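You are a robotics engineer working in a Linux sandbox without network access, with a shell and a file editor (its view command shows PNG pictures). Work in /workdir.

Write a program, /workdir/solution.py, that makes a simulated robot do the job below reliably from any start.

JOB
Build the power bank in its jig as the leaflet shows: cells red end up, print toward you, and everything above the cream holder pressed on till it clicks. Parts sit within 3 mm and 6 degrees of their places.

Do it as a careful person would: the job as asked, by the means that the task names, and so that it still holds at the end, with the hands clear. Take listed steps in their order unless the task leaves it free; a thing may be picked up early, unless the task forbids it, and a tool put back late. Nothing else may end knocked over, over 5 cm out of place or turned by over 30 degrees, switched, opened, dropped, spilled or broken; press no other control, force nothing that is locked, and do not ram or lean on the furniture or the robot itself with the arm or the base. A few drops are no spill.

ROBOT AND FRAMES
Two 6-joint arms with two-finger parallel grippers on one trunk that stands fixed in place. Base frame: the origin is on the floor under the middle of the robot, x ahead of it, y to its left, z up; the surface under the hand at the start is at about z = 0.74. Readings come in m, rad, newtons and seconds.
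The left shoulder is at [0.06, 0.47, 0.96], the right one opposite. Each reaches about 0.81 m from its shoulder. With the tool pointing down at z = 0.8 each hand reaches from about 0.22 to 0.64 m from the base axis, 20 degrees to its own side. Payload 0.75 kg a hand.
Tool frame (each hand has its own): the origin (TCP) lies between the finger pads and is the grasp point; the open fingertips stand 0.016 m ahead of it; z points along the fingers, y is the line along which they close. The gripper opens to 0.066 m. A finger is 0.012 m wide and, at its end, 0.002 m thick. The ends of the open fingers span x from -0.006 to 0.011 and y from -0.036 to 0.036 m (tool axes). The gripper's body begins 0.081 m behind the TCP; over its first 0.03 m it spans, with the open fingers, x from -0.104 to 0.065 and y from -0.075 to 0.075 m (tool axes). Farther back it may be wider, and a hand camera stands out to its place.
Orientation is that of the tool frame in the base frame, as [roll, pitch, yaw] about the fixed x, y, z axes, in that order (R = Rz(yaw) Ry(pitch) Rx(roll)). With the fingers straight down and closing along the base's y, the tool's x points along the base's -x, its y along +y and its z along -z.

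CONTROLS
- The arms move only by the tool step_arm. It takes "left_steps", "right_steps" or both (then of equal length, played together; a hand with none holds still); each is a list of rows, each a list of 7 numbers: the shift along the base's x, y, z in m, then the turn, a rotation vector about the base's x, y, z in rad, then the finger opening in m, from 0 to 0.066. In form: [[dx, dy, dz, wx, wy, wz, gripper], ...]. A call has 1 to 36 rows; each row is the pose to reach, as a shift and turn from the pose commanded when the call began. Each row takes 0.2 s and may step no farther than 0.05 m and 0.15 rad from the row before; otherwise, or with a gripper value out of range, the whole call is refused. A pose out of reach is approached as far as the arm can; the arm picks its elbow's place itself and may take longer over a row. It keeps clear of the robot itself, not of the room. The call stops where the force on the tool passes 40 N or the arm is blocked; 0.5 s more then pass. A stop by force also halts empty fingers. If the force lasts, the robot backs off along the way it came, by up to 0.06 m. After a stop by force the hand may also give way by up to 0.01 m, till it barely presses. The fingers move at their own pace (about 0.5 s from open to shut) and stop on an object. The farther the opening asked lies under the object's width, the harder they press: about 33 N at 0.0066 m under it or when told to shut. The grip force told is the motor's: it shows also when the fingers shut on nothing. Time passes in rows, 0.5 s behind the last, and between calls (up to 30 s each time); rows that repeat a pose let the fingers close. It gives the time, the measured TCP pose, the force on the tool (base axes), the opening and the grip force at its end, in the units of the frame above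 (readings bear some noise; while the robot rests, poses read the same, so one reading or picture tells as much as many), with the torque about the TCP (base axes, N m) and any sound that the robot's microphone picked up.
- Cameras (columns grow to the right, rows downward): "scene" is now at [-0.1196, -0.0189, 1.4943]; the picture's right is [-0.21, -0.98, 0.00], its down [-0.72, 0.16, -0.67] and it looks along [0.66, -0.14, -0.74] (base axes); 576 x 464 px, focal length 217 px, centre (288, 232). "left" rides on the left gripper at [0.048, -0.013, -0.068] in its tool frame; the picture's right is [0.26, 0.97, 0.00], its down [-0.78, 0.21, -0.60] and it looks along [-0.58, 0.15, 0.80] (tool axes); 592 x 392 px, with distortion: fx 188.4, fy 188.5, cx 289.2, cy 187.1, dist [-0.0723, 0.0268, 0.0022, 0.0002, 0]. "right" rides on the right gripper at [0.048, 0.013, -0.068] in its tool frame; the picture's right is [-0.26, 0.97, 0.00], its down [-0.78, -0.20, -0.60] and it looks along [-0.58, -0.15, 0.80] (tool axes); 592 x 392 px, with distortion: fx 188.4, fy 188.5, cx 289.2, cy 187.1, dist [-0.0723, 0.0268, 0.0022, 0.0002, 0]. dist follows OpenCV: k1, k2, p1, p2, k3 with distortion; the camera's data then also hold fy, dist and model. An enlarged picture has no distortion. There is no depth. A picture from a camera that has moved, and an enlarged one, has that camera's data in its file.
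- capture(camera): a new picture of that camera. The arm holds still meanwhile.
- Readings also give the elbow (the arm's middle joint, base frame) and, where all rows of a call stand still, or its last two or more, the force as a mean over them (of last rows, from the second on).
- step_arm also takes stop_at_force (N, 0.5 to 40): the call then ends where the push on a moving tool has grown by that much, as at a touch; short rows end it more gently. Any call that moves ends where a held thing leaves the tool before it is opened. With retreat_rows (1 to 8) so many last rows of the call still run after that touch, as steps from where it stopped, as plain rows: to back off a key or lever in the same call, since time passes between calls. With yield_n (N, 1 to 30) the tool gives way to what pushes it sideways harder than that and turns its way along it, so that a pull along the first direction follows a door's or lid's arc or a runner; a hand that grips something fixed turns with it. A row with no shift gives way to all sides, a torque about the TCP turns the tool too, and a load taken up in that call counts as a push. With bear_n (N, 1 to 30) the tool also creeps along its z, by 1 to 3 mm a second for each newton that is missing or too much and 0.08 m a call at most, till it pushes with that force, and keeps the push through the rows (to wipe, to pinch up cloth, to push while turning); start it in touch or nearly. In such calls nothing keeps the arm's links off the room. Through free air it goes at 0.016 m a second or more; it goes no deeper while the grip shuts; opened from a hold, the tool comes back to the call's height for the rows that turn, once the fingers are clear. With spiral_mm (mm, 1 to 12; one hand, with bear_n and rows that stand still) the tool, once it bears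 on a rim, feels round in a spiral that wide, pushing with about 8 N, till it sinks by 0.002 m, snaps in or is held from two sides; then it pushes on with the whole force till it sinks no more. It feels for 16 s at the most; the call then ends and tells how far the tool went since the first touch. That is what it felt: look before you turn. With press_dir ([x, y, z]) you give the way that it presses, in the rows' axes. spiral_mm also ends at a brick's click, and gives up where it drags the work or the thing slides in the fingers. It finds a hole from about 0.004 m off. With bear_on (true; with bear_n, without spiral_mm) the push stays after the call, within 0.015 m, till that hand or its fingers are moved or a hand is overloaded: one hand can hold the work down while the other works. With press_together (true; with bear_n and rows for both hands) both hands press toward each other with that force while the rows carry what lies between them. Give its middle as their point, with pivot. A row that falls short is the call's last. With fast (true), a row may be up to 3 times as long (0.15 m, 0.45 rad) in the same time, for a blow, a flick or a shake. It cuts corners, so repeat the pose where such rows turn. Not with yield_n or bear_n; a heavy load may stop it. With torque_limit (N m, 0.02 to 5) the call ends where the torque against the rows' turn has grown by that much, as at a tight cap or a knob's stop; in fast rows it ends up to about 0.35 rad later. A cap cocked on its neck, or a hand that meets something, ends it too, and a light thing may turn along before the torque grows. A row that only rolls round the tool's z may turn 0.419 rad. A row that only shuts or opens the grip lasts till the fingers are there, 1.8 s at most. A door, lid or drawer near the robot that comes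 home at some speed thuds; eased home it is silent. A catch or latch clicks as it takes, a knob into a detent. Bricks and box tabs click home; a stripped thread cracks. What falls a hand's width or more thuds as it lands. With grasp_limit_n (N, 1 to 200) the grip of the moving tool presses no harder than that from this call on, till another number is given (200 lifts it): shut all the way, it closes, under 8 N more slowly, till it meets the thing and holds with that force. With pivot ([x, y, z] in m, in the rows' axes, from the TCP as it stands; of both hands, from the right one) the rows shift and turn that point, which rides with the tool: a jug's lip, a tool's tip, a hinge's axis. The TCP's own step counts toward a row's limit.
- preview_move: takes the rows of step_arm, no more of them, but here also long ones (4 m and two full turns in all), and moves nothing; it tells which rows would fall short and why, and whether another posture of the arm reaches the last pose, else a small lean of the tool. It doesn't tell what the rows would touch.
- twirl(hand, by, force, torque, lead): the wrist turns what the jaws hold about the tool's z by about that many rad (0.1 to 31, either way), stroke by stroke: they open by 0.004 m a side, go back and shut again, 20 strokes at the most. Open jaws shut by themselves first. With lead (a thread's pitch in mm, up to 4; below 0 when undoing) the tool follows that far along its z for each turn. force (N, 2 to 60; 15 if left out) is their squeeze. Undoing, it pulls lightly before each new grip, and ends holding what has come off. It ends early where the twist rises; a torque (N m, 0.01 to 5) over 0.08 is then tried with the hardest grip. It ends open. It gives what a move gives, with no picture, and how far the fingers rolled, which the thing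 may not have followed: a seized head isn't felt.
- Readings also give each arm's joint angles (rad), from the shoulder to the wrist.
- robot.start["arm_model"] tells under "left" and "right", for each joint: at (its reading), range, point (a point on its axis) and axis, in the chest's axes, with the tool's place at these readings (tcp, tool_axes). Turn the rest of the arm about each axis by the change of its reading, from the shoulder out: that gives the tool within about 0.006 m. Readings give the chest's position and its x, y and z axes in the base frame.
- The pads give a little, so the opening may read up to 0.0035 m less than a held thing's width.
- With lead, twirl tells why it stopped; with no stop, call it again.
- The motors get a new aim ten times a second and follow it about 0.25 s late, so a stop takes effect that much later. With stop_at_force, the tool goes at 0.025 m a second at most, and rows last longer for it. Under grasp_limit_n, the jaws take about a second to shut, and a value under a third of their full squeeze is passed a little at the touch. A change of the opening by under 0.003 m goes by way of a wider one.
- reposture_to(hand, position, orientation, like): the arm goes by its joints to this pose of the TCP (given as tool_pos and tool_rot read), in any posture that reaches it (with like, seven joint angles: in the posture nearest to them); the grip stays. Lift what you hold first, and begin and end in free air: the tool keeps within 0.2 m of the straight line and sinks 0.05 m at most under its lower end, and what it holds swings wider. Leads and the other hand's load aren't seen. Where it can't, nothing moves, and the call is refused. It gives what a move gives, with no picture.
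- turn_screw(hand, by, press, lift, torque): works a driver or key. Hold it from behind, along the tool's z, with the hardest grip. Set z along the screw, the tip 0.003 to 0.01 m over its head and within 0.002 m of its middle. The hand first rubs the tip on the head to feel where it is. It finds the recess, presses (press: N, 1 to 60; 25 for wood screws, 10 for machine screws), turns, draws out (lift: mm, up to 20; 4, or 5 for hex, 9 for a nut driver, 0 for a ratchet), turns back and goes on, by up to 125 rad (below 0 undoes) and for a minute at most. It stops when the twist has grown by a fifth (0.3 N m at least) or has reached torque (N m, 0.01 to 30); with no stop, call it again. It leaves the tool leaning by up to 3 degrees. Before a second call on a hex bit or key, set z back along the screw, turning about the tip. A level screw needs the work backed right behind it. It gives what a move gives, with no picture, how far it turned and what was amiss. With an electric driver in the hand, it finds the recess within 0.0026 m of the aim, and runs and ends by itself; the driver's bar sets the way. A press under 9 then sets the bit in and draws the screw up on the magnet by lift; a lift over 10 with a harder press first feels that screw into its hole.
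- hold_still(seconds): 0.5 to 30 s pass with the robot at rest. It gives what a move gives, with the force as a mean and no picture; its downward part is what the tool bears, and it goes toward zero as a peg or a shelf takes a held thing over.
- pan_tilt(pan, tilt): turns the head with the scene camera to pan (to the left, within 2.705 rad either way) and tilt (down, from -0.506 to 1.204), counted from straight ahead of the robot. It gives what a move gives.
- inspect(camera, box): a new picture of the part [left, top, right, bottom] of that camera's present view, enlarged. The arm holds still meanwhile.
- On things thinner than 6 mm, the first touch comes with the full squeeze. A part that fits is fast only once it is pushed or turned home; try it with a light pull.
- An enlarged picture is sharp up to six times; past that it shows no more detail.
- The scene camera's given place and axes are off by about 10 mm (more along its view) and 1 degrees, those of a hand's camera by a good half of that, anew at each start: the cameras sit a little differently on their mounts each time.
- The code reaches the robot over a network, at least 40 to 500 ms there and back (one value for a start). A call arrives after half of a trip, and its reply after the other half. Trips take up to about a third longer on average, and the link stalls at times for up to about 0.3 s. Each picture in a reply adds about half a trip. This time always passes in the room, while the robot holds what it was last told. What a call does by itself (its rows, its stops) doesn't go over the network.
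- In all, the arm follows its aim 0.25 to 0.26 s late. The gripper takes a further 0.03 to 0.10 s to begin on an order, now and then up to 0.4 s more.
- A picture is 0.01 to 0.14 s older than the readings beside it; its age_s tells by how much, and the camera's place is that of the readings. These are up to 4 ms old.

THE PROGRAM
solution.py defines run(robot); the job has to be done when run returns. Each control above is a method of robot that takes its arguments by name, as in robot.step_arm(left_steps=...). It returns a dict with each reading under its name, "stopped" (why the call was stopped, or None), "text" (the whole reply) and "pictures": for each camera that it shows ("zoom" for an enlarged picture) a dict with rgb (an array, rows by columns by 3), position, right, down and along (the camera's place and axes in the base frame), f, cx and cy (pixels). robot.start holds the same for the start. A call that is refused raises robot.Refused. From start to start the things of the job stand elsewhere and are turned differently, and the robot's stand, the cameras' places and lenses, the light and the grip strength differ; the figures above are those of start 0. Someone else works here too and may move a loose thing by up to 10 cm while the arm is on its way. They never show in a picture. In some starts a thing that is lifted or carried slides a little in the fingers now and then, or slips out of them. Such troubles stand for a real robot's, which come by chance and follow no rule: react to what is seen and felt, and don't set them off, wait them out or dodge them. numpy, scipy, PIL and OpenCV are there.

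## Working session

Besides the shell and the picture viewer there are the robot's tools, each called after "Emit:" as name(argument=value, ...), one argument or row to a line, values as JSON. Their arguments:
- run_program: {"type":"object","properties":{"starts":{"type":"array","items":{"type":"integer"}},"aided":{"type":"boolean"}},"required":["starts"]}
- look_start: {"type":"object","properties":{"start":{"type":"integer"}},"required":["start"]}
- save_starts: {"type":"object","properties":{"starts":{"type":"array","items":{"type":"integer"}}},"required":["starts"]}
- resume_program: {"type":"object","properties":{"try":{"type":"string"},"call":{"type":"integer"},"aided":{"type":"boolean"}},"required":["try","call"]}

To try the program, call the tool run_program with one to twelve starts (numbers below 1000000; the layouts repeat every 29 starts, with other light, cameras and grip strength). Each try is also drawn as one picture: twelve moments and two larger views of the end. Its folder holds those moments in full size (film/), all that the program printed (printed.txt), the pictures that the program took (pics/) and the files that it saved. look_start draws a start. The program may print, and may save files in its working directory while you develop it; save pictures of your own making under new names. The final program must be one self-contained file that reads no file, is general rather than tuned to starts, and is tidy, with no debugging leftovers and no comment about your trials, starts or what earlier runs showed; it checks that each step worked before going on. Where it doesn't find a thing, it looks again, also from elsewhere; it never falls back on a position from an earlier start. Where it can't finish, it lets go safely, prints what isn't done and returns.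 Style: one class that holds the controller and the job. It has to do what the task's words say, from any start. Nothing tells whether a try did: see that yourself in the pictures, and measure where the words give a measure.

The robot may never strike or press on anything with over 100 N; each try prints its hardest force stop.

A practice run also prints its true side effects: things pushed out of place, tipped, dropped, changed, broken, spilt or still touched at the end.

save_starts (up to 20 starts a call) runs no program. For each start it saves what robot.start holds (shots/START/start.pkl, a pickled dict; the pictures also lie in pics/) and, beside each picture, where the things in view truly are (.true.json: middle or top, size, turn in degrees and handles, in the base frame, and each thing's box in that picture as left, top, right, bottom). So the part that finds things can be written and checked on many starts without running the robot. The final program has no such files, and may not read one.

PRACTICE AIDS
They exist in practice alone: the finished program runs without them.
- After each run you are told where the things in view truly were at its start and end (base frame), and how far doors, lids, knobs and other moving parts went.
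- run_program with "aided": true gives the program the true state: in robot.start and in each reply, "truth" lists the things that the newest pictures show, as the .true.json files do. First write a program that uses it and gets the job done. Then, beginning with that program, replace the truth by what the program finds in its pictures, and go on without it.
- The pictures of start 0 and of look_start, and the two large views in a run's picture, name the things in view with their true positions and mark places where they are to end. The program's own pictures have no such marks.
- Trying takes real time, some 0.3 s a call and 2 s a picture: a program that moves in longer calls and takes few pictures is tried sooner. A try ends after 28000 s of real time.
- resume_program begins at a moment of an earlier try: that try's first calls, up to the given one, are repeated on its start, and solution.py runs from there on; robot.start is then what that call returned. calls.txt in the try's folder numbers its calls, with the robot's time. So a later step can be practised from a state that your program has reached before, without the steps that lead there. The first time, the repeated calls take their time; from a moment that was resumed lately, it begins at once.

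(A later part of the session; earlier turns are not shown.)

```bash
cd /workdir/src; sed -n 25,65p d_arm.py; cat f_job.py
```

```text
def chain(joints):
    """The tool's pose, and each joint's axis and a point on it, in the shoulder's frame."""
    rot, at = np.broadcast_to(np.eye(3), joints.shape[:-1] + (3, 3)), np.zeros(joints.shape[:-1] + (3,))
    axes, points = [], []
    for angle, axis, link in zip(np.moveaxis(joints, -1, 0), AXES, LINKS):
        axes.append(rot @ axis)
        points.append(at)
        rot = rot @ turn(np.multiply.outer(angle, axis))
        at = at + rot @ link
    return pose(rot, at), np.stack(axes, -2), np.stack(points, -2)


def jacobian(joints, point=(0, 0, 0)):
    """How a point of the tool shifts and turns with each joint."""
    tool, axes, points = chain(joints)
    return np.vstack([np.cross(axes, carry(tool, point) - points).T, axes.T])


def weight_torques(joints):
    tool, axes, points = chain(joints)
    loads = ((2, 0.8, 0.7 * points[2]), (3, 0.75, 0.45 * points[2] + 0.55 * points[3]), (6, 0.7, carry(tool, [-0.012, 0, -0.11])))
    return sum(9.81 * mass * (np.cross(centre - points, -Z) * axes).sum(1) * (np.arange(6) < bearers) for bearers, mass, centre in loads)


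def joint_solutions(tool):
    """Both wrist postures that give a tool pose in the shoulder's frame; NaN where it is too far."""
    wrist = tool[..., :3, 3] - LINKS[5, 2] * tool[..., :3, 2]
    upper, fore, kink = np.linalg.norm(LINKS[1]), LINKS[2, 2], np.arctan2(LINKS[1, 0], LINKS[1, 2])
    cosine = (np.square(wrist).sum(-1) - upper ** 2 - fore ** 2) / (2 * upper * fore)
    bend = np.arccos(np.clip(cosine, -1, 1))
    swing = np.arctan2(wrist[..., 1], wrist[..., 0])
    lean = np.arctan2(np.hypot(wrist[..., 0], wrist[..., 1]), wrist[..., 2]) - np.arctan2(fore * np.sin(bend), upper + fore * np.cos(bend))
    rest = turn(np.multiply.outer(-lean - bend, Y)) @ turn(np.multiply.outer(-swing, Z)) @ tool[..., :3, :3]
    both = [np.stack([swing, lean - kink, bend + kink, np.arctan2(s * rest[..., 1, 2], s * rest[..., 0, 2]),
                      s * np.arccos(np.clip(rest[..., 2, 2], -1, 1)), np.arctan2(s * rest[..., 2, 1], -s * rest[..., 2, 0])], -1) for s in (1, -1)]
    return np.where((cosine < 1)[..., None, None], np.stack(both, -2), np.nan)


def leeway(joints):
# ---------------------------------------------------------------- the controller

LEARNING = np.array([0.5, 0.6, 0.35, 0.15, 0.15, 0.15])
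PARKED = np.array([-0.15, -0.45, 1.75, 0, 1.6, 0])


class Snag(Exception):
    """A step did not work out."""


class PowerBankBuilder:
    def __init__(self, robot):
        self.robot = robot
        self.random = np.random.default_rng(0)
        self.arms = [self.new_arm("right", 1), self.new_arm("left", -1)]
        self.lenses = robot.start["pictures"]
        self.room = pose(turn(Z * np.pi / 2), (-0.065, -0.6225, -0.748))
        self.head = EYE
        self.things = []
        self.mat_colours = {}
        self.most_found = np.inf
        self.latched = False
        self.note(robot.start)

    # ------------------------------------------------------------ talking to the robot

    @staticmethod
    def new_arm(name, side):
        mirror = np.diag([1, side, 1, 1]) @ MOUNT @ np.diag([side, 1, 1, 1])
        return Record(name=name, signs=np.array([side, 1, 1, side, 1, side]), shoulder=np.array([0.06, -0.47 * side, 0.96]),
                      mount=mirror, eye=mirror, base=EYE, bias=np.zeros(6), sightings=[], trim=np.zeros((2, 6)), ways=np.zeros(6),
                      width=WIDEST, held=None)

    def note(self, reply):
        """Takes in a reply's readings."""
        heard = reply.get("heard") or ""
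        if "snap" in heard or "pop" in heard:
            self.latched = heard.rfind("snap") > heard.rfind("pop")
        for arm in self.arms:
            if arm.name + "_tool_pos" in reply:
                rot = Rotation.from_euler("xyz", reply[arm.name + "_tool_rot"]).as_matrix()
                arm.counted = np.array(reply[arm.name + "_joint angles"])[READ] * arm.signs
                arm.joints = joints_for(pose(rot, reply[arm.name + "_tool_pos"] - arm.shoulder), arm.counted, 0.08 * MM, 0.002)
                arm.opening = reply[arm.name + "_gripper_width"]
                if arm.held:
                    arm.held.pose = self.tool(arm) @ inverse(arm.grasp)
        return reply

    def call(self, control, mover=None, aim=None, **arguments):
        """Runs one of the robot's controls, keeping track of the moving arm's aim and of what the hands hold."""
        reply = self.note(getattr(self.robot, control)(**arguments))
        stopped = reply.get("stopped") or ""
        if mover:
            mover.aim = mover.joints if "commanded pose is now" in stopped else aim
        for arm in self.arms:
            if arm.held and arm.opening < 0.6 * arm.grip_width - MM:
                thing, arm.held = arm.held, None
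                self.forget(thing)
                raise Snag("the %s slipped out of the fingers" % thing.part.name)
        if "commanded pose is now" in stopped:
            raise Snag("the %s arm was %s" % (mover.name, stopped.split(";")[0]))
        return reply

    def other(self, arm):
        return self.arms[arm is self.arms[0]]

    def tool(self, arm, joints=None):
        """The tool's true pose in the station's frame."""
        return arm.base @ chain((arm.joints if joints is None else joints) + arm.bias)[0]

    def postures(self, arm, tools):
        return joint_solutions(inverse(arm.base) @ tools) - arm.bias

    def posture_near(self, arm, tools, joints):
        """Of the two postures for each tool pose, the one nearer to these joints."""
        both = self.postures(arm, tools)
        first = np.abs(both[..., 0, :] - joints).sum(-1) < np.abs(both[..., 1, :] - joints).sum(-1)
        return np.where(first[..., None], both[..., 0, :], both[..., 1, :])

    # ------------------------------------------------------------ moving

    def lead(self, arm, joints, ways):
        """How far the joints' aims must lead them so that they move these ways (-1 to 1)."""
        torques = weight_torques(joints)
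        trim = np.where(ways > 0, arm.trim[1], arm.trim[0])
        return ways * (DRAG + LOADED_DRAG * np.abs(torques)) - SAG * torques + np.abs(ways) * trim

    def play(self, arm, aims, width=None):
        """Plays joint aims as rows of step_arm; the fingers take up a new opening in the last row."""
        stops = np.vstack([arm.aim, aims])
        tools = chain(stops)[0]
        strides = np.linalg.norm(offset(tools[:-1], tools[1:]).reshape(-1, 2, 3), axis=2) / [0.04, 0.12]
        aims = np.vstack([np.linspace(a, b, int(stride.max()) + 2)[1:] for a, b, stride in zip(stops, stops[1:], strides)])
        while len(aims) > 36:
            self.play(arm, aims[:30])
            aims = aims[30:]
        rows = np.c_[offset(chain(arm.aim)[0], chain(aims)[0]), np.full(len(aims), arm.width)]
        arm.width = rows[-1, 6] = arm.width if width is None else float(np.clip(width, 0, WIDEST))
        return self.call("step_arm", arm, aims[-1], **{arm.name + "_steps": rows.tolist()})

    def grip(self, arm, width):
        self.play(arm, [arm.aim], width)

    def relax(self, arm, width=None):
        """Takes the strain off the joints, so that the arm neither creeps nor bears on anything."""
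        arm.ways = np.zeros(6)
        self.play(arm, [arm.joints + self.lead(arm, arm.joints, arm.ways)] * (1 if width is None else 4), width)

    def swing(self, arm, joints, splits=2):
        """Goes to a posture through free air, in shorter swings if the robot refuses a long one."""
        ways = np.sign(joints - arm.joints)
        aim = np.clip(joints + self.lead(arm, joints, 0.7 * ways), LOWEST + 0.005, HIGHEST - 0.005)
        tool = chain(aim)[0]
        try:
            self.call("reposture_to", arm, aim, hand=arm.name, position=(tool[:3, 3] + arm.shoulder).tolist(),
                      orientation=Rotation.from_matrix(tool[:3, :3]).as_euler("xyz").tolist(), like=np.insert(aim * arm.signs, 2, 0).tolist())
            arm.ways = ways
            arm.trim *= 0.5
        except self.robot.Refused:
            if splits:
                for stop in ((arm.joints + joints) / 2, joints):
                    self.swing(arm, stop, splits - 1)
            else:
                rows = int(np.abs(joints - arm.joints).sum() / 0.06) + 2
                self.follow(arm, np.linspace(arm.joints, joints, min(rows, 35))[1:], learn=False)

    def follow(self, arm, path, width=None, learn=True):
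        """Leads the joints along a path, taking up each joint's slack where it turns back."""
        start = last = arm.joints
        lag, aims, driven = arm.aim - arm.joints, [], np.zeros(6, bool)
        for joints in path:
            moving = np.abs(joints - last) > 0.0005
            arm.ways = np.where(moving, np.sign(joints - last), arm.ways)
            driven |= moving
            lag = np.where(driven, self.lead(arm, joints, arm.ways), lag)
            if not aims:
                aims.append(start + lag)
            aims.append(joints + lag)
            last = np.where(moving, joints, last)
        reply = self.play(arm, aims, width)
        if learn:
            missing = LEARNING * np.clip(arm.aim - arm.joints - self.lead(arm, arm.joints, arm.ways), -0.008, 0.008)
            telling = np.maximum(np.abs(arm.joints - start), np.abs(last - start)) > 0.003
            arm.trim[(arm.ways > 0).astype(int), np.arange(6)] += np.where(driven & telling, missing, 0)
        return reply

    def straight(self, arm, start, goal, pace):
        """The joint path from a posture straight to a tool pose, in steps of pace metres at most."""
        begin = self.tool(arm, start)
        step = offset(begin, goal)
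        rows = int(np.clip(np.ceil(max(np.linalg.norm(step[:3]), 0.2 * np.linalg.norm(step[3:])) / pace), 1, 34))
        return self.posture_near(arm, nudged(begin, np.outer(np.arange(1, rows + 1) / rows, step)), start)

    def glide(self, arm, goal, pace=8 * MM, width=None, learn=True):
        path = self.straight(arm, arm.joints, goal, pace)
        if leeway(path).min() < 0:
            raise Snag("the way leads out of reach")
        return self.follow(arm, path, width, learn)

    def settle(self, arm, goal, tolerance, point=PAD, tries=4, lever=0.0):
        """Corrects the arm until a point of the tool is where the goal has it, within a tolerance along x, y and z.

        With a lever, all that lies so far from the point has to be about as near."""
        scale = np.r_[np.broadcast_to(tolerance, 3), [1.2 * MM / max(lever, 0.048)] * 3]
        for attempt in range(tries + 1):
            tool = self.tool(arm)
            miss = np.r_[carry(goal, point) - carry(tool, point), offset(tool, goal)[3:]] / scale
            if np.linalg.norm(miss) < 1 or attempt == tries:
                return np.linalg.norm(miss)
            rows = np.kron(np.eye(2), arm.base[:3, :3]) @ jacobian(arm.joints + arm.bias, point) / scale[:, None]
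            self.follow(arm, [arm.joints + np.linalg.solve(rows.T @ rows + np.eye(6) / 0.025 ** 2, rows.T @ miss)])

    def arm_solids(self, arm):
        """The hand, the forearm and what the hand holds, as (shape, pose) pairs."""
        _, axes, points = chain(arm.joints + arm.bias)
        forearm = arm.base @ pose(np.column_stack([np.cross(axes[2], axes[3]), axes[2], axes[3]]), points[2])
        return self.hand_solids(arm) + [(FOREARM_SHAPE, forearm)] + ([(arm.held.part.shape, arm.held.pose)] if arm.held else [])

    def put(self, thing, m):
        """Takes a thing to be at this pose, also within the hand that holds it."""
        thing.pose = m
        for arm in self.arms:
            if arm.held is thing:
                arm.grasp = inverse(m) @ self.tool(arm)

    def lying(self, but=None):
        """The things that no hand holds, as (shape, pose) pairs."""
        return [(thing.part.shape, thing.pose) for thing in self.things if thing is not but and all(thing is not arm.held for arm in self.arms)]

    def obstacles(self, but=None, arm=None):
        """All that is in a hand's way; with an arm, the other arm too."""
        return placed((ROOM, EYE), (PLATFORM, self.room), (STATION, EYE), (BASE, EYE), *self.lying(but), *(self.arm_solids(self.other(arm)) if arm else []))

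    def arm_gaps(self, arm, joints, solids):
        """How far the arm and its load stay from the solids in these postures."""
        tools, _, points = chain(joints + arm.bias)
        tools, points = arm.base @ tools, carry(arm.base, points)
        forearm = points[:, 2:3] + np.linspace(0, 1, 8)[:, None] * (points[:, 3:4] - points[:, 2:3])
        gaps = np.minimum(hand_gaps(tools, arm.opening, solids), distances(forearm, solids, 0.07).min(1) - 0.045)
        if arm.held:
            gaps = np.minimum(gaps, distances(carry(tools @ inverse(arm.grasp), arm.held.part.points), solids).min(1))
        return gaps

    def way_to(self, arm, goal, solids):
        """Postures by way of which the arm gets to the goal without touching anything."""
        start = arm.joints
        ends = self.arm_gaps(arm, np.array([start, goal]), solids)
        tips = self.tool(arm, np.array([start, goal]))[:, :3, 3]

        def free(a, b, margin):
            path = np.linspace(a, b, int(np.abs(b - a).max() / 0.04) + 3)
            away = np.linalg.norm(self.tool(arm, path)[:, None, :3, 3] - tips, axis=2)
            return (self.arm_gaps(arm, path, solids) > np.minimum((ends - MM + 0.12 * away).min(1), margin)).all()

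        def raised(joints, by):
            return np.clip(joints + by * np.array([0, -1, 0.25, 0, 0, 0]), LOWEST + 0.05, HIGHEST - 0.05)

        for margin in (16 * MM, 8 * MM):
            routes = [[], [raised((start + goal) / 2, 0.2)], [raised((start + goal) / 2, 0.45)]]
            routes += [[raised(start, by), raised(goal, by)] for by in (0.12, 0.25, 0.5, 0.8)]
            routes += [[raised(end, self.random.uniform(0.05, 0.7)) + self.random.normal(0, 0.12, 6) * [1, 0, 1, 1, 1, 0] for end in (start, goal)] for _ in range(25)]
            for route in routes:
                stops = np.clip([start] + route + [goal], LOWEST, HIGHEST)
                if all(free(a, b, margin) for a, b in zip(stops, stops[1:])):
                    return stops
        raise Snag("there is no free way for the %s arm" % arm.name)

    def travel(self, arm, goal):
        """Takes the arm to a posture, in swings that stay near straight lines."""
        stops = self.way_to(arm, goal, self.obstacles(arm=arm))
        for a, b in zip(stops, stops[1:]):
            for pieces in range(1, 6):
                tips = self.tool(arm, np.linspace(a, b, 8 * pieces + 1))[:, :3, 3]
                bows = np.array([tips[8 * i:8 * i + 9] - np.linspace(tips[8 * i], tips[8 * i + 8], 9) for i in range(pieces)])
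                if np.linalg.norm(bows, axis=2).max() < 0.13 and bows[..., 2].min() > -0.03:
                    break
            for joints in np.linspace(a, b, pieces + 1)[1:]:
                self.swing(arm, joints)

    def park(self, arm):
        if np.abs(arm.joints - PARKED).max() > 0.1:
            self.travel(arm, PARKED)

    # ------------------------------------------------------------ looking

    def hand_solids(self, arm):
        return [(body, self.tool(arm)) for body in (fingers_shape(arm.opening), PALM_SHAPE)]

    def look(self, arm, points=None):
        """A picture from a hand's camera (the scene camera, without an arm), enlarged to frame the points."""
        name = arm.name if arm else "scene"
        lens = self.lenses[name]
        size = np.array(lens["rgb"].shape[1::-1])
        low, high = np.zeros(2), size
        if points is not None:
            local = carry(inverse(self.tool(arm) @ arm.eye if arm else self.head), points.reshape(-1, 3))
            flat = np.clip(local[:, :2] / np.maximum(local[:, 2:], 0.01), -1.6, 1.6)
            k1, k2 = lens.get("dist", (0, 0))[:2]
            square = np.square(flat).sum(1, keepdims=True)
            pixels = np.clip(lens["f"] * flat * (1 + k1 * square + k2 * square ** 2) + [lens["cx"], lens["cy"]], 0, size)
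            span = size * np.clip((np.ptp(pixels, axis=0) / size).max(), 1 / 6, 1)
            low = np.clip((pixels.min(0) + pixels.max(0) - span) / 2, 0, size - span)
            high = low + span
        pic = picture(self.call("inspect", camera=name, box=np.r_[low, high].round().astype(int).tolist())["pictures"]["zoom"])
        if arm:
            arm.joints = joints_for(shifted(pic.pose @ inverse(arm.mount), -arm.shoulder), arm.counted, 0.08 * MM, 0.001)
        pic.pose = self.tool(arm) @ arm.eye if arm else self.head
        pic.hands = [body for each in self.arms for body in self.arm_solids(each)[:1 if each is arm else 3]]
        pic.name, pic.blockers = name, placed(*pic.hands).planes
        return pic

    def look_at(self, arm, thing, also=np.zeros((0, 3))):
        """A picture of a thing and of some more points, with all that may hide the thing."""
        middle = carry(thing.pose, thing.part.middle)
        pic = self.look(arm, np.vstack([middle + (carry(thing.pose, thing.part.points) - middle) * 1.15, middle + 0.02 * np.r_[np.eye(3), -np.eye(3)], also]))
        pic.blockers = np.vstack([placed(*pic.hands, *self.lying(thing), (BASE, EYE)).planes, placed((FIXTURES, EYE)).planes])
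        return pic

    def vantages(self, arm, target, distance, zeniths=(0, 50 * DEG), n=1500):
        """Postures from which the hand's camera sees a point above the fingertips."""
        zenith, azimuth, roll = self.random.uniform([zeniths[0], -np.pi, -np.pi], [zeniths[1], np.pi, np.pi], (n, 3)).T
        rot = turn(np.outer(azimuth, Z)) @ turn(np.outer(np.pi + zenith, Y)) @ turn(np.outer(roll, Z))
        cameras = pose(rot @ turn(-0.38 * X), target - distance * rot[:, :, 2])
        joints = self.postures(arm, cameras @ inverse(arm.eye)).reshape(-1, 6)
        return joints[leeway(joints) > 0.4]

    # ------------------------------------------------------------ calibration

    def find_station(self):
        """Finds the station with the scene camera, and so where the robot stands."""
        told = picture(self.lenses["scene"]).pose
        for cover in (spread([0.05, 0.03, 0.01], [0.02, 0.02, 0.03]), spread(0.005, 0.01)):
            self.head = self.room @ told
            self.stand()
            pic = self.look(None, STATION.corners[0] * 1.1)
            found = locate(STATION, EYE, pic, cover, 20000)
            self.head = inverse(found.pose) @ self.head
            step = offset(found.pose, EYE)
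            self.room = pose(turn(step[5] * Z), step[:3] * [1, 1, 0]) @ self.room
        self.stand()
        pic.pose = self.head
        self.balance(pic)
        return found

    def stand(self):
        for arm in self.arms:
            arm.base = self.room @ pose(at=arm.shoulder)

    def find_fingers(self, arm):
        """Finds how the hand's camera sits, from the fingers in its pictures."""
        found = Record(pose=EYE, cover=about(spread(6 * MM, 0.008), EYE, arm.mount[:3, 3]))
        for width in (0.03, WIDEST):
            self.grip(arm, width)
            pic = self.look(arm, carry(self.tool(arm), np.array([(0, y, z) for y in (-0.04, 0.04) for z in (-0.025, 0.03)])))
            pic.pose, pic.blockers = arm.mount, pic.blockers[:0]
            found = locate(fingers_shape(arm.opening), found.pose, pic, found.cover + spread(0.2 * MM, 0.001), 4000)
        arm.eye = inverse(found.pose) @ arm.mount
        arm.fingers = inverse(arm.eye), np.linalg.inv(np.linalg.cholesky(found.cover + spread(0.2 * MM, 0.002)))
        return found

    def sight_station(self, arm):
        """Takes the station in the hand camera's view as one more measurement of the arm."""
        pic = self.look(arm)
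        doubt = 0.15 if len(arm.sightings) > 3 else 1
        found = locate(STATION, EYE, pic, about(spread(0.015 * doubt, 0.04 * doubt), EYE, pic.pose[:3, 3]), 5000)
        if found.match > 0.45 and found.seen > 80:
            self.balance(pic)
            cover = found.cover + about(spread(0.3 * MM, 0.0015), EYE, pic.pose[:3, 3])
            arm.sightings.append((arm.joints, inverse(pic.pose) @ found.pose, np.linalg.inv(np.linalg.cholesky(cover))))
            self.adjust(arm)
        return found

    def adjust(self, arm):
        """Fits the joints' zeros, the camera's mount and the shoulder's place to all sightings."""
        joints, stations, weights = map(np.array, zip(*arm.sightings))
        eye, base = inverse(arm.fingers[0]), self.room @ pose(at=arm.shoulder)
        usual = np.array([0.01] * 3 + [0.04] * 3 + [0.015, 0.015, 0.004, 0.004, 0.004, 0.02])

        def misfit(p):
            arm.bias, arm.base, arm.eye = p[:6], nudged(base, p[6:12]), nudged(EYE, p[12:]) @ eye
            misses = weights @ offset(EYE, self.tool(arm, joints) @ arm.eye @ stations)[..., None]
            return np.r_[misses.ravel(), p[:12] / usual, arm.fingers[1] @ p[12:]]

        return misfit(least_squares(misfit, np.zeros(18), loss="soft_l1", f_scale=2, x_scale=0.01, diff_step=None, max_nfev=30).x)

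    def calibrate(self, arm):
        side = arm.signs[0]
        for x, y in ((150, -150), (0, 0), (50, -100), (-50, -150), (0, 0), (150, -100), (-70, -100), (0, -50)):
            target = np.array([x if side > 0 else -x - 180, y, 0]) * MM
            joints = self.vantages(arm, target, 0.3)
            tools = self.tool(arm, joints)
            joints = joints[(carry(tools, SKIN[::4, :3])[..., 2].min(1) > 0.14) & (hand_gaps(tools, WIDEST, placed((ROOM, EYE))) > 0.015)]
            novelty = np.min([np.linalg.norm(np.sin((joints - before[0]) / 2), axis=1) for before in arm.sightings or [(PARKED,)]], axis=0)
            self.swing(arm, joints[np.argmax(novelty - 0.08 * np.abs(joints - arm.joints).sum(1))])
            self.sight_station(arm)
        self.swing(arm, PARKED)

    def prepare(self):
        self.stand()
        for arm in self.arms:
            self.swing(arm, PARKED)
        print(round(self.find_station().match, 2), self.room[:3, 3])  #D
        for arm in self.arms:
            found = self.find_fingers(arm)
            self.calibrate(arm)
            arm.home = arm.base
            print(arm.name, round(found.match, 2), len(arm.sightings), round(self.adjust(arm).std(), 2))  #D
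        self.midline = np.mean([arm.home[0, 3] for arm in self.arms])
```

```bash
cd /workdir/src; cat g_plan.py j_job.py
```

```text
    # ------------------------------------------------------------ planning grasps
    # A part gets from grasp to grasp by being set down on the table or by being handed over.
    # Costs stand for risk; they are infinite for what can't be done.

    def reach_costs(self, arm, *tools):
        """The cost of passing through these tool poses, for both wrist postures."""
        joints = self.postures(arm, np.array(tools))
        room = np.where(np.abs(np.diff(joints, axis=0)).max((0, -1)) < 0.9, leeway(joints).min(0), 0)
        return np.where(room > 0.1, (0.3 / np.maximum(room, 0.1)) ** 2, np.inf)

    def pick_costs(self, arm, tools, widths, room, solids):
        """The cost of coming to these tool poses and of lifting from them, and the opening to come with."""
        back = tools @ pose(at=-RUN_IN * Z)
        costs = self.reach_costs(arm, back, tools, shifted(tools, LIFT * Z)).min(-1)
        ok = np.flatnonzero(np.isfinite(costs) & (carry(tools, PALM_SHAPE.corners.reshape(-1, 3))[..., 2].min(1) > TABLE))
        run_in = np.minimum(*[hand_gaps(tools[ok] @ pose(at=-by * Z), widths[ok] + 2 * SPARES[1], solids) for by in (0.015, RUN_IN)])
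        ok, run_in = ok[run_in > -MM], run_in[run_in > -MM]
        openings = np.minimum(widths[ok] + 2 * SPARES[:, None], WIDEST)
        risks = np.array([gap_cost(np.minimum(hand_gaps(tools[ok], opening, solids), run_in)) + gap_cost(own[ok]) for opening, own in zip(openings, room)])
        total, best = np.full(len(tools), np.inf), widths.copy()
        total[ok], best[ok] = costs[ok] + risks.min(0), openings[risks.argmin(0), np.arange(len(ok))]
        return total, best

    def pick_table(self, arm, part, poses, solids):
        """pick_costs for the part at each of these poses, each of its like turns and each grasp."""
        tools = (poses[:, None] @ part.turns)[:, :, None] @ part.grasps
        repeats = len(poses) * len(part.turns)
        costs, openings = self.pick_costs(arm, tools.reshape(-1, 4, 4), np.tile(part.widths, repeats), np.tile(part.room, repeats), solids)
        return costs.reshape(tools.shape[:3]), openings.reshape(tools.shape[:3])

    @staticmethod
    def slope(arm, part):
        """The turn that makes the far corner of the part's foot its lowest."""
        return np.cross(Z, np.r_[part.slopes * np.sign(-arm.base[:2, 3]), 0])

    def seat_costs(self, arm, part, seat, grasps, widths, solids):
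        """The poses in which the part may enter its seat (turned alike, leaning), and their cost with each grasp."""
        goals = (seat @ LEANS[:, None] @ part.turns).reshape(-1, 4, 4)
        tools = (goals[:, None] @ grasps).reshape(-1, 4, 4)
        sloping = (nudged(goals, np.r_[(part.entries[0] + HOVER / 2) * Z, self.slope(arm, part)])[:, None] @ grasps).reshape(-1, 4, 4)
        costs = 3 * self.reach_costs(arm, shifted(tools, part.release / 2 * Z), sloping, shifted(sloping, -HOVER * Z)).min(-1)
        ok = np.flatnonzero(np.isfinite(costs))
        openings, high = np.tile(widths, len(goals))[ok] + 2 * SPARES[0], shifted(tools[ok], part.release * Z)
        costs[ok] += gap_cost(np.minimum(*[hand_gaps(high @ pose(at=-by * Z), openings, solids) for by in (0, 0.012)]))
        costs[ok] += 0.15 * gap_cost(np.maximum(hand_gaps(tools[ok], openings, solids), 0)) + 1.5 * (1 - tools[ok, 2, 0])
        return goals, costs.reshape(len(goals), -1) + 40 * np.abs(goals[:, 1:2, 2])

    @staticmethod
    def pass_costs(part, grasps, widths, taken):
        """The cost of handing the part from these grasps to the part's grasp number taken, for each like turn."""
        tools = (inverse(part.turns @ part.grasps[taken])[:, None] @ grasps).reshape(-1, 4, 4)
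        ok = np.flatnonzero(tools[:, 2, 2] < 0.35)
        taker = placed((fingers_shape(part.widths[taken] + 2 * SPARES[1]), EYE), (fingers_shape(part.widths[taken]), EYE), (PALM_SHAPE, EYE), (WRIST_SHAPE, EYE))
        costs = np.full(len(tools), np.inf)
        costs[ok] = 3 + 2 * gap_cost(np.minimum(*[hand_gaps(tools[ok], np.tile(widths, len(part.turns))[ok] + by, taker) for by in (0, 2 * SPARES[0])]) - MM)
        costs[ok] += 1 + tools[ok, 2, 2]
        return costs.reshape(len(part.turns), -1)

    def free_spot(self, part, arm=None):
        """A place on the table as far as may be from all things: between the arms, or out of the way before one of them."""
        spots = np.array([(x, y, 0) for x in np.arange(-0.12, 0.121, 0.02) for y in np.arange(-0.35, -0.245, 0.02)])
        spots[:, 0] += 0.3 * self.midline + 0.7 * arm.base[0, 3] if arm else self.midline
        things = np.array([carry(m, body.middle) for body, m in self.lying()] + [Z + Y])
        sizes = np.array([body.size.max() / 2 for body, _ in self.lying()] + [0])
        clear = (np.linalg.norm(spots[:, None, :2] - things[:, :2], axis=2) - sizes).min(1) - part.size.max() / 2
        reach = np.max([np.linalg.norm(spots[:, :2] - each.base[:2, 3], axis=1) for each in ([arm] if arm else self.arms)], 0)
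        return spots[np.argmax(np.minimum(clear, 0.04) + 0.3 * np.minimum(clear, 0.14) - 0.5 * np.maximum(reach, 0.53) - 0.1 * np.abs(spots[:, 1] + 0.3))]

    def resting_places(self, part, spot):
        """The part's safe poses on the table at a spot."""
        places = (ROUND[:, None] @ np.array(part.rests).reshape(-1, 4, 4))[:1 if len(part.turns) > 2 else None].reshape(-1, 4, 4)
        at = spot - carry(places, part.middle)
        at[:, 2] = TABLE - carry(places, part.points)[..., 2].min(1, initial=1)
        return shifted(places, at)

    def chart(self, thing, seat):
        """For each hand and grasp, what it still costs to get the thing to the seat."""
        part, solids = thing.part, self.obstacles(thing)
        places = self.resting_places(part, self.free_spot(part))
        rest = np.array([self.pick_table(arm, part, places, solids)[0].min(1) for arm in self.arms])
        values = np.array([self.seat_costs(arm, part, seat, part.grasps, part.widths, solids)[1].min(0) for arm in self.arms]) + part.costs
        for _ in range(3):
            from_rest = 3 + (rest + values[:, None]).min((0, 2))
            better = (rest + from_rest[:, None]).min(1, initial=np.inf)
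            for giver in (0, 1):
                for taken in cheapest(values[1 - giver]):
                    if taken not in part.passes:
                        part.passes[taken] = self.pass_costs(part, part.grasps, part.widths, taken).min(0)
                    better[giver] = np.minimum(better[giver], part.passes[taken] + values[1 - giver, taken])
            values = np.minimum(values, better + part.costs)
        return Record(seat=seat, solids=solids, values=values, places=places, from_rest=3 + (rest + values[:, None]).min((0, 2)))

    def eased_costs(self, arm, thing, grasps, rise, twist):
        """pick_costs for a hand that is raised, and turned so that its fingers turn the thing as they close; with its poses."""
        part, tools, solids = thing.part, shifted(thing.pose @ grasps, rise * Z), self.obstacles(thing)
        widths, room = np.tile(part.widths, len(part.turns)), np.tile(part.room, len(part.turns))
        pivots = carry(tools, PAD)
        swings = shifted(pose(turn(twist * Z)), pivots - pivots @ turn(twist * Z).T)
        if twist:
            widths = widths / np.cos(twist) + 0.012 * np.tan(abs(twist))
            costs, openings = self.pick_costs(arm, swings @ tools, widths, np.tile(SPARES[:, None], len(tools)), self.obstacles())
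            costs[widths > 0.5 * part.size.max()] = np.inf
            for i in np.flatnonzero(np.isfinite(costs)):
                costs[i] += gap_cost(distances(carry(swings[i] @ thing.pose, part.points) + 4 * MM * Z, solids).min())
        else:
            costs, openings = self.pick_costs(arm, tools, widths, room, solids)
        costs[(np.abs(tools[:, 2, 1]) > 0.3) & bool(rise or twist)] = np.inf
        return costs, openings, inverse(thing.pose) @ tools, inverse(thing.pose) @ swings @ tools

    def best_pick(self, thing, values):
        """The cheapest way to take up a thing that lies somewhere, given what each hand and grasp still cost after it."""
        part, best = thing.part, Record(cost=np.inf)
        grasps = (part.turns[:, None] @ part.grasps).reshape(-1, 4, 4)
        for rise, twist, cost in EASINGS:
            for arm, value in zip(self.arms, values):
                if best.cost > value.min() + cost + 1 and not (twist and part.turns is ROUND):
                    costs, openings, held, aims = self.eased_costs(arm, thing, grasps, rise, twist)
                    costs += cost + np.tile(value, len(part.turns)) + self.random.uniform(0, thing.mishaps, costs.shape)
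                    i = costs.argmin()
                    if costs[i] < best.cost:
                        best = Record(cost=costs[i], arm=arm, grasp=held[i], aim=aims[i], width=part.widths[i % len(part.widths)], opening=openings[i])
        return best

    def best_rake(self, thing):
        """The hand and the first and last tool poses of a stroke in which the shut fingertips draw a thing nearer."""
        part, solids, best = thing.part, self.obstacles(thing), Record(cost=np.inf)
        points = carry(thing.pose, part.points)
        along, tilt, way, roll, length = np.mgrid[-0.4:0.41:0.2, 25:56:5, -30:31:15, 0:181:180, 0.03:0.091:0.02].reshape(5, -1)
        for arm in self.arms:
            hooks = carry(thing.pose, part.middle + np.outer(along, X) * part.size[0] * (part.size[0] > 0.05))
            way_out = np.arctan2(*(hooks - arm.base[:3, 3]).T[1::-1]) + way * DEG
            ahead = turn(np.outer(way_out, Z))[..., 0]
            starts = hooks + 0.02 * ahead
            ends = starts - (length[:, None] + 0.01) * ahead
            starts[:, 2] = ends[:, 2] = points[:, 2].min() + 4 * MM
            first, last = (fingertip_poses(spots, way_out, tilt * DEG, roll * DEG)[0] for spots in (starts, ends))
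            costs = self.reach_costs(arm, shifted(first, 0.025 * Z), first, last).min(-1) + 0.1 * tilt + 0.02 * np.abs(way) - 100 * length - 5 * np.abs(along)
            for i in cheapest(costs, 200):
                gap = hand_gaps(shifted(first[i], np.linspace(0, ends[i] - starts[i], 6)), 0, solids).min()
                follow = np.exp(-np.linalg.norm(points - hooks[i], axis=1) ** 2 / 0.06 ** 2)[:, None] * length[i] * -ahead[i]
                costs[i] += gap_cost(gap) + gap_cost(min(distances(points + share * follow + 4 * MM * Z, solids).min() for share in (0.5, 1)))
                if costs[i] < best.cost:
                    best = Record(cost=costs[i], arm=arm, first=first[i], last=last[i])
        return best

    def best_move(self, arm, chart):
        """What best to do next with the thing that the arm holds: seat it, set it down or hand it over."""
        part, grasp, width = arm.held.part, arm.grasp[None], np.array([arm.grip_width])
        goals, costs = self.seat_costs(arm, part, chart.seat, grasp, width, chart.solids)
        options = [Record(cost=costs.min(), action="seat", goal=goals[costs.argmin()])]
        goals = (chart.places[:, None] @ part.turns).reshape(-1, 4, 4)
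        if len(goals):
            costs = self.pick_costs(arm, shifted(goals @ grasp, MM * Z), width.repeat(len(goals)), np.tile(SPARES[:, None], len(goals)), chart.solids)[0]
            costs += chart.from_rest.repeat(len(part.turns))
            options.append(Record(cost=costs.min(), action="rest", goal=goals[costs.argmin()]))
        values = chart.values[int(arm is self.arms[0])]
        for taken in cheapest(values, 60):
            costs = self.pass_costs(part, grasp, width, taken)[:, 0] + values[taken] + self.random.uniform(0, arm.held.mishaps)
            taking = part.turns[costs.argmin()] @ part.grasps[taken]
            options.append(Record(cost=costs.min(), action="pass", grasp=taking, aim=taking, width=part.widths[taken],
                                  opening=min(part.widths[taken] + 2 * SPARES[1], WIDEST)))
        for option in sorted(options, key=lambda option: option.cost)[:12]:
            if option.action == "pass":
                option.goal = self.meeting(arm, option.grasp)
            if np.isfinite(option.cost) and option.goal is not None:
                return option
        raise Snag("there is no way on with the %s" % part.name)

    def meeting(self, giver, grasp):
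        """A pose of the held thing, low over the table, at which both hands can hold it; None if there is none."""
        part, taker, solids = giver.held.part, self.other(giver), self.obstacles()
        poses = pose(Rotation.random(6000, rng=self.random).as_matrix())
        spots = self.free_spot(part) + self.random.uniform([-0.02, -0.03, 0.05], [0.02, 0.03, 0.24], (len(poses), 3))
        poses, costs = shifted(poses, spots - carry(poses, part.middle)), 12 * spots[:, 2]
        for arm, g in ((giver, giver.grasp), (taker, grasp)):
            tools = poses @ g
            joints = np.nan_to_num(self.postures(arm, tools))
            costs += (self.reach_costs(arm, tools, tools @ pose(at=-RUN_IN * Z)) + 0.08 * np.abs(joints - arm.joints).sum(-1)).min(-1)
            costs += 2 * np.maximum(tools[:, 2, 2], 0) + np.maximum(tools[:, 0, 2] * arm.signs[0], -0.3)
            costs[carry(tools, PALM_SHAPE.corners.reshape(-1, 3))[..., 2].min(1) < TABLE + 0.015] = np.inf
        best = poses[cheapest(costs, 250)]
        if len(best):
            gaps = np.min([hand_gaps(best @ g @ pose(at=-by * Z), WIDEST, solids) for g in (giver.grasp, grasp) for by in (0, RUN_IN)]
                          + [distances(carry(best, part.points), solids).min(1)], 0)
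            return next(iter(best[gaps > 0.015]), None)
        return None
    # ------------------------------------------------------------ the job

    def secure(self, arm, thing, seat):
        """Makes sure that a thing lies in its seat, and presses it home till it clicks."""
        part = thing.part
        self.inspect_seat(arm, thing, seat)
        for most in (12, 18, 24):
            for point in part.presses:
                if not self.latched:
                    self.press(arm, carry(thing.pose, np.array(point) * MM), most)
                    self.inspect_seat(arm, thing, seat)
        if part.presses and not self.latched:
            raise Snag("the %s does not click" % part.name)
        thing.pose, thing.seated = self.seat_near(thing, seat), True

    def mount(self, part, seat):
        """Finds a part, brings it to its seat and makes it fast there."""
        scene = self.survey(part)
        things = self.loose(part)
        if not things:
            raise Snag("no %s is to be seen" % part.name)
        if len(things) > 1:
            chart = self.chart(things[0], seat)
            things.sort(key=lambda thing: self.best_pick(thing, chart.values).cost + 2 * thing.mishaps)
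        thing = things[0]
        self.examine(thing, scene)
        arm, goal = self.fetch(thing, seat)
        thing.mishaps += 1
        self.insert(arm, goal, seat)
        self.secure(arm, thing, seat)

    def free_hands(self):
        """Sets down what a hand still holds."""
        for arm in self.arms:
            if arm.held:
                self.rise(arm, 0.02)
                self.rest(arm)

    def steps(self):
        """The parts and their seats in the leaflet's order; those far from the nearer arm come first, the middle plug last."""
        shoulder = min((arm.home[:3, 3] for arm in self.arms), key=np.linalg.norm)
        steps = [(part, seat) for part in PARTS for seat in sorted(part.seats, key=lambda seat: -np.linalg.norm(seat[:3, 3] - shoulder))]
        return steps[:-2] + steps[:-3:-1]

    def step(self, part, seat):
        for _ in range(6):
            try:
                self.mount(part, seat)
                return True
            except Snag as snag:
                print("Snag: %s." % snag)
                self.free_hands()
            finally:
                for arm in self.arms:
                    arm.base = arm.home
        return False
```

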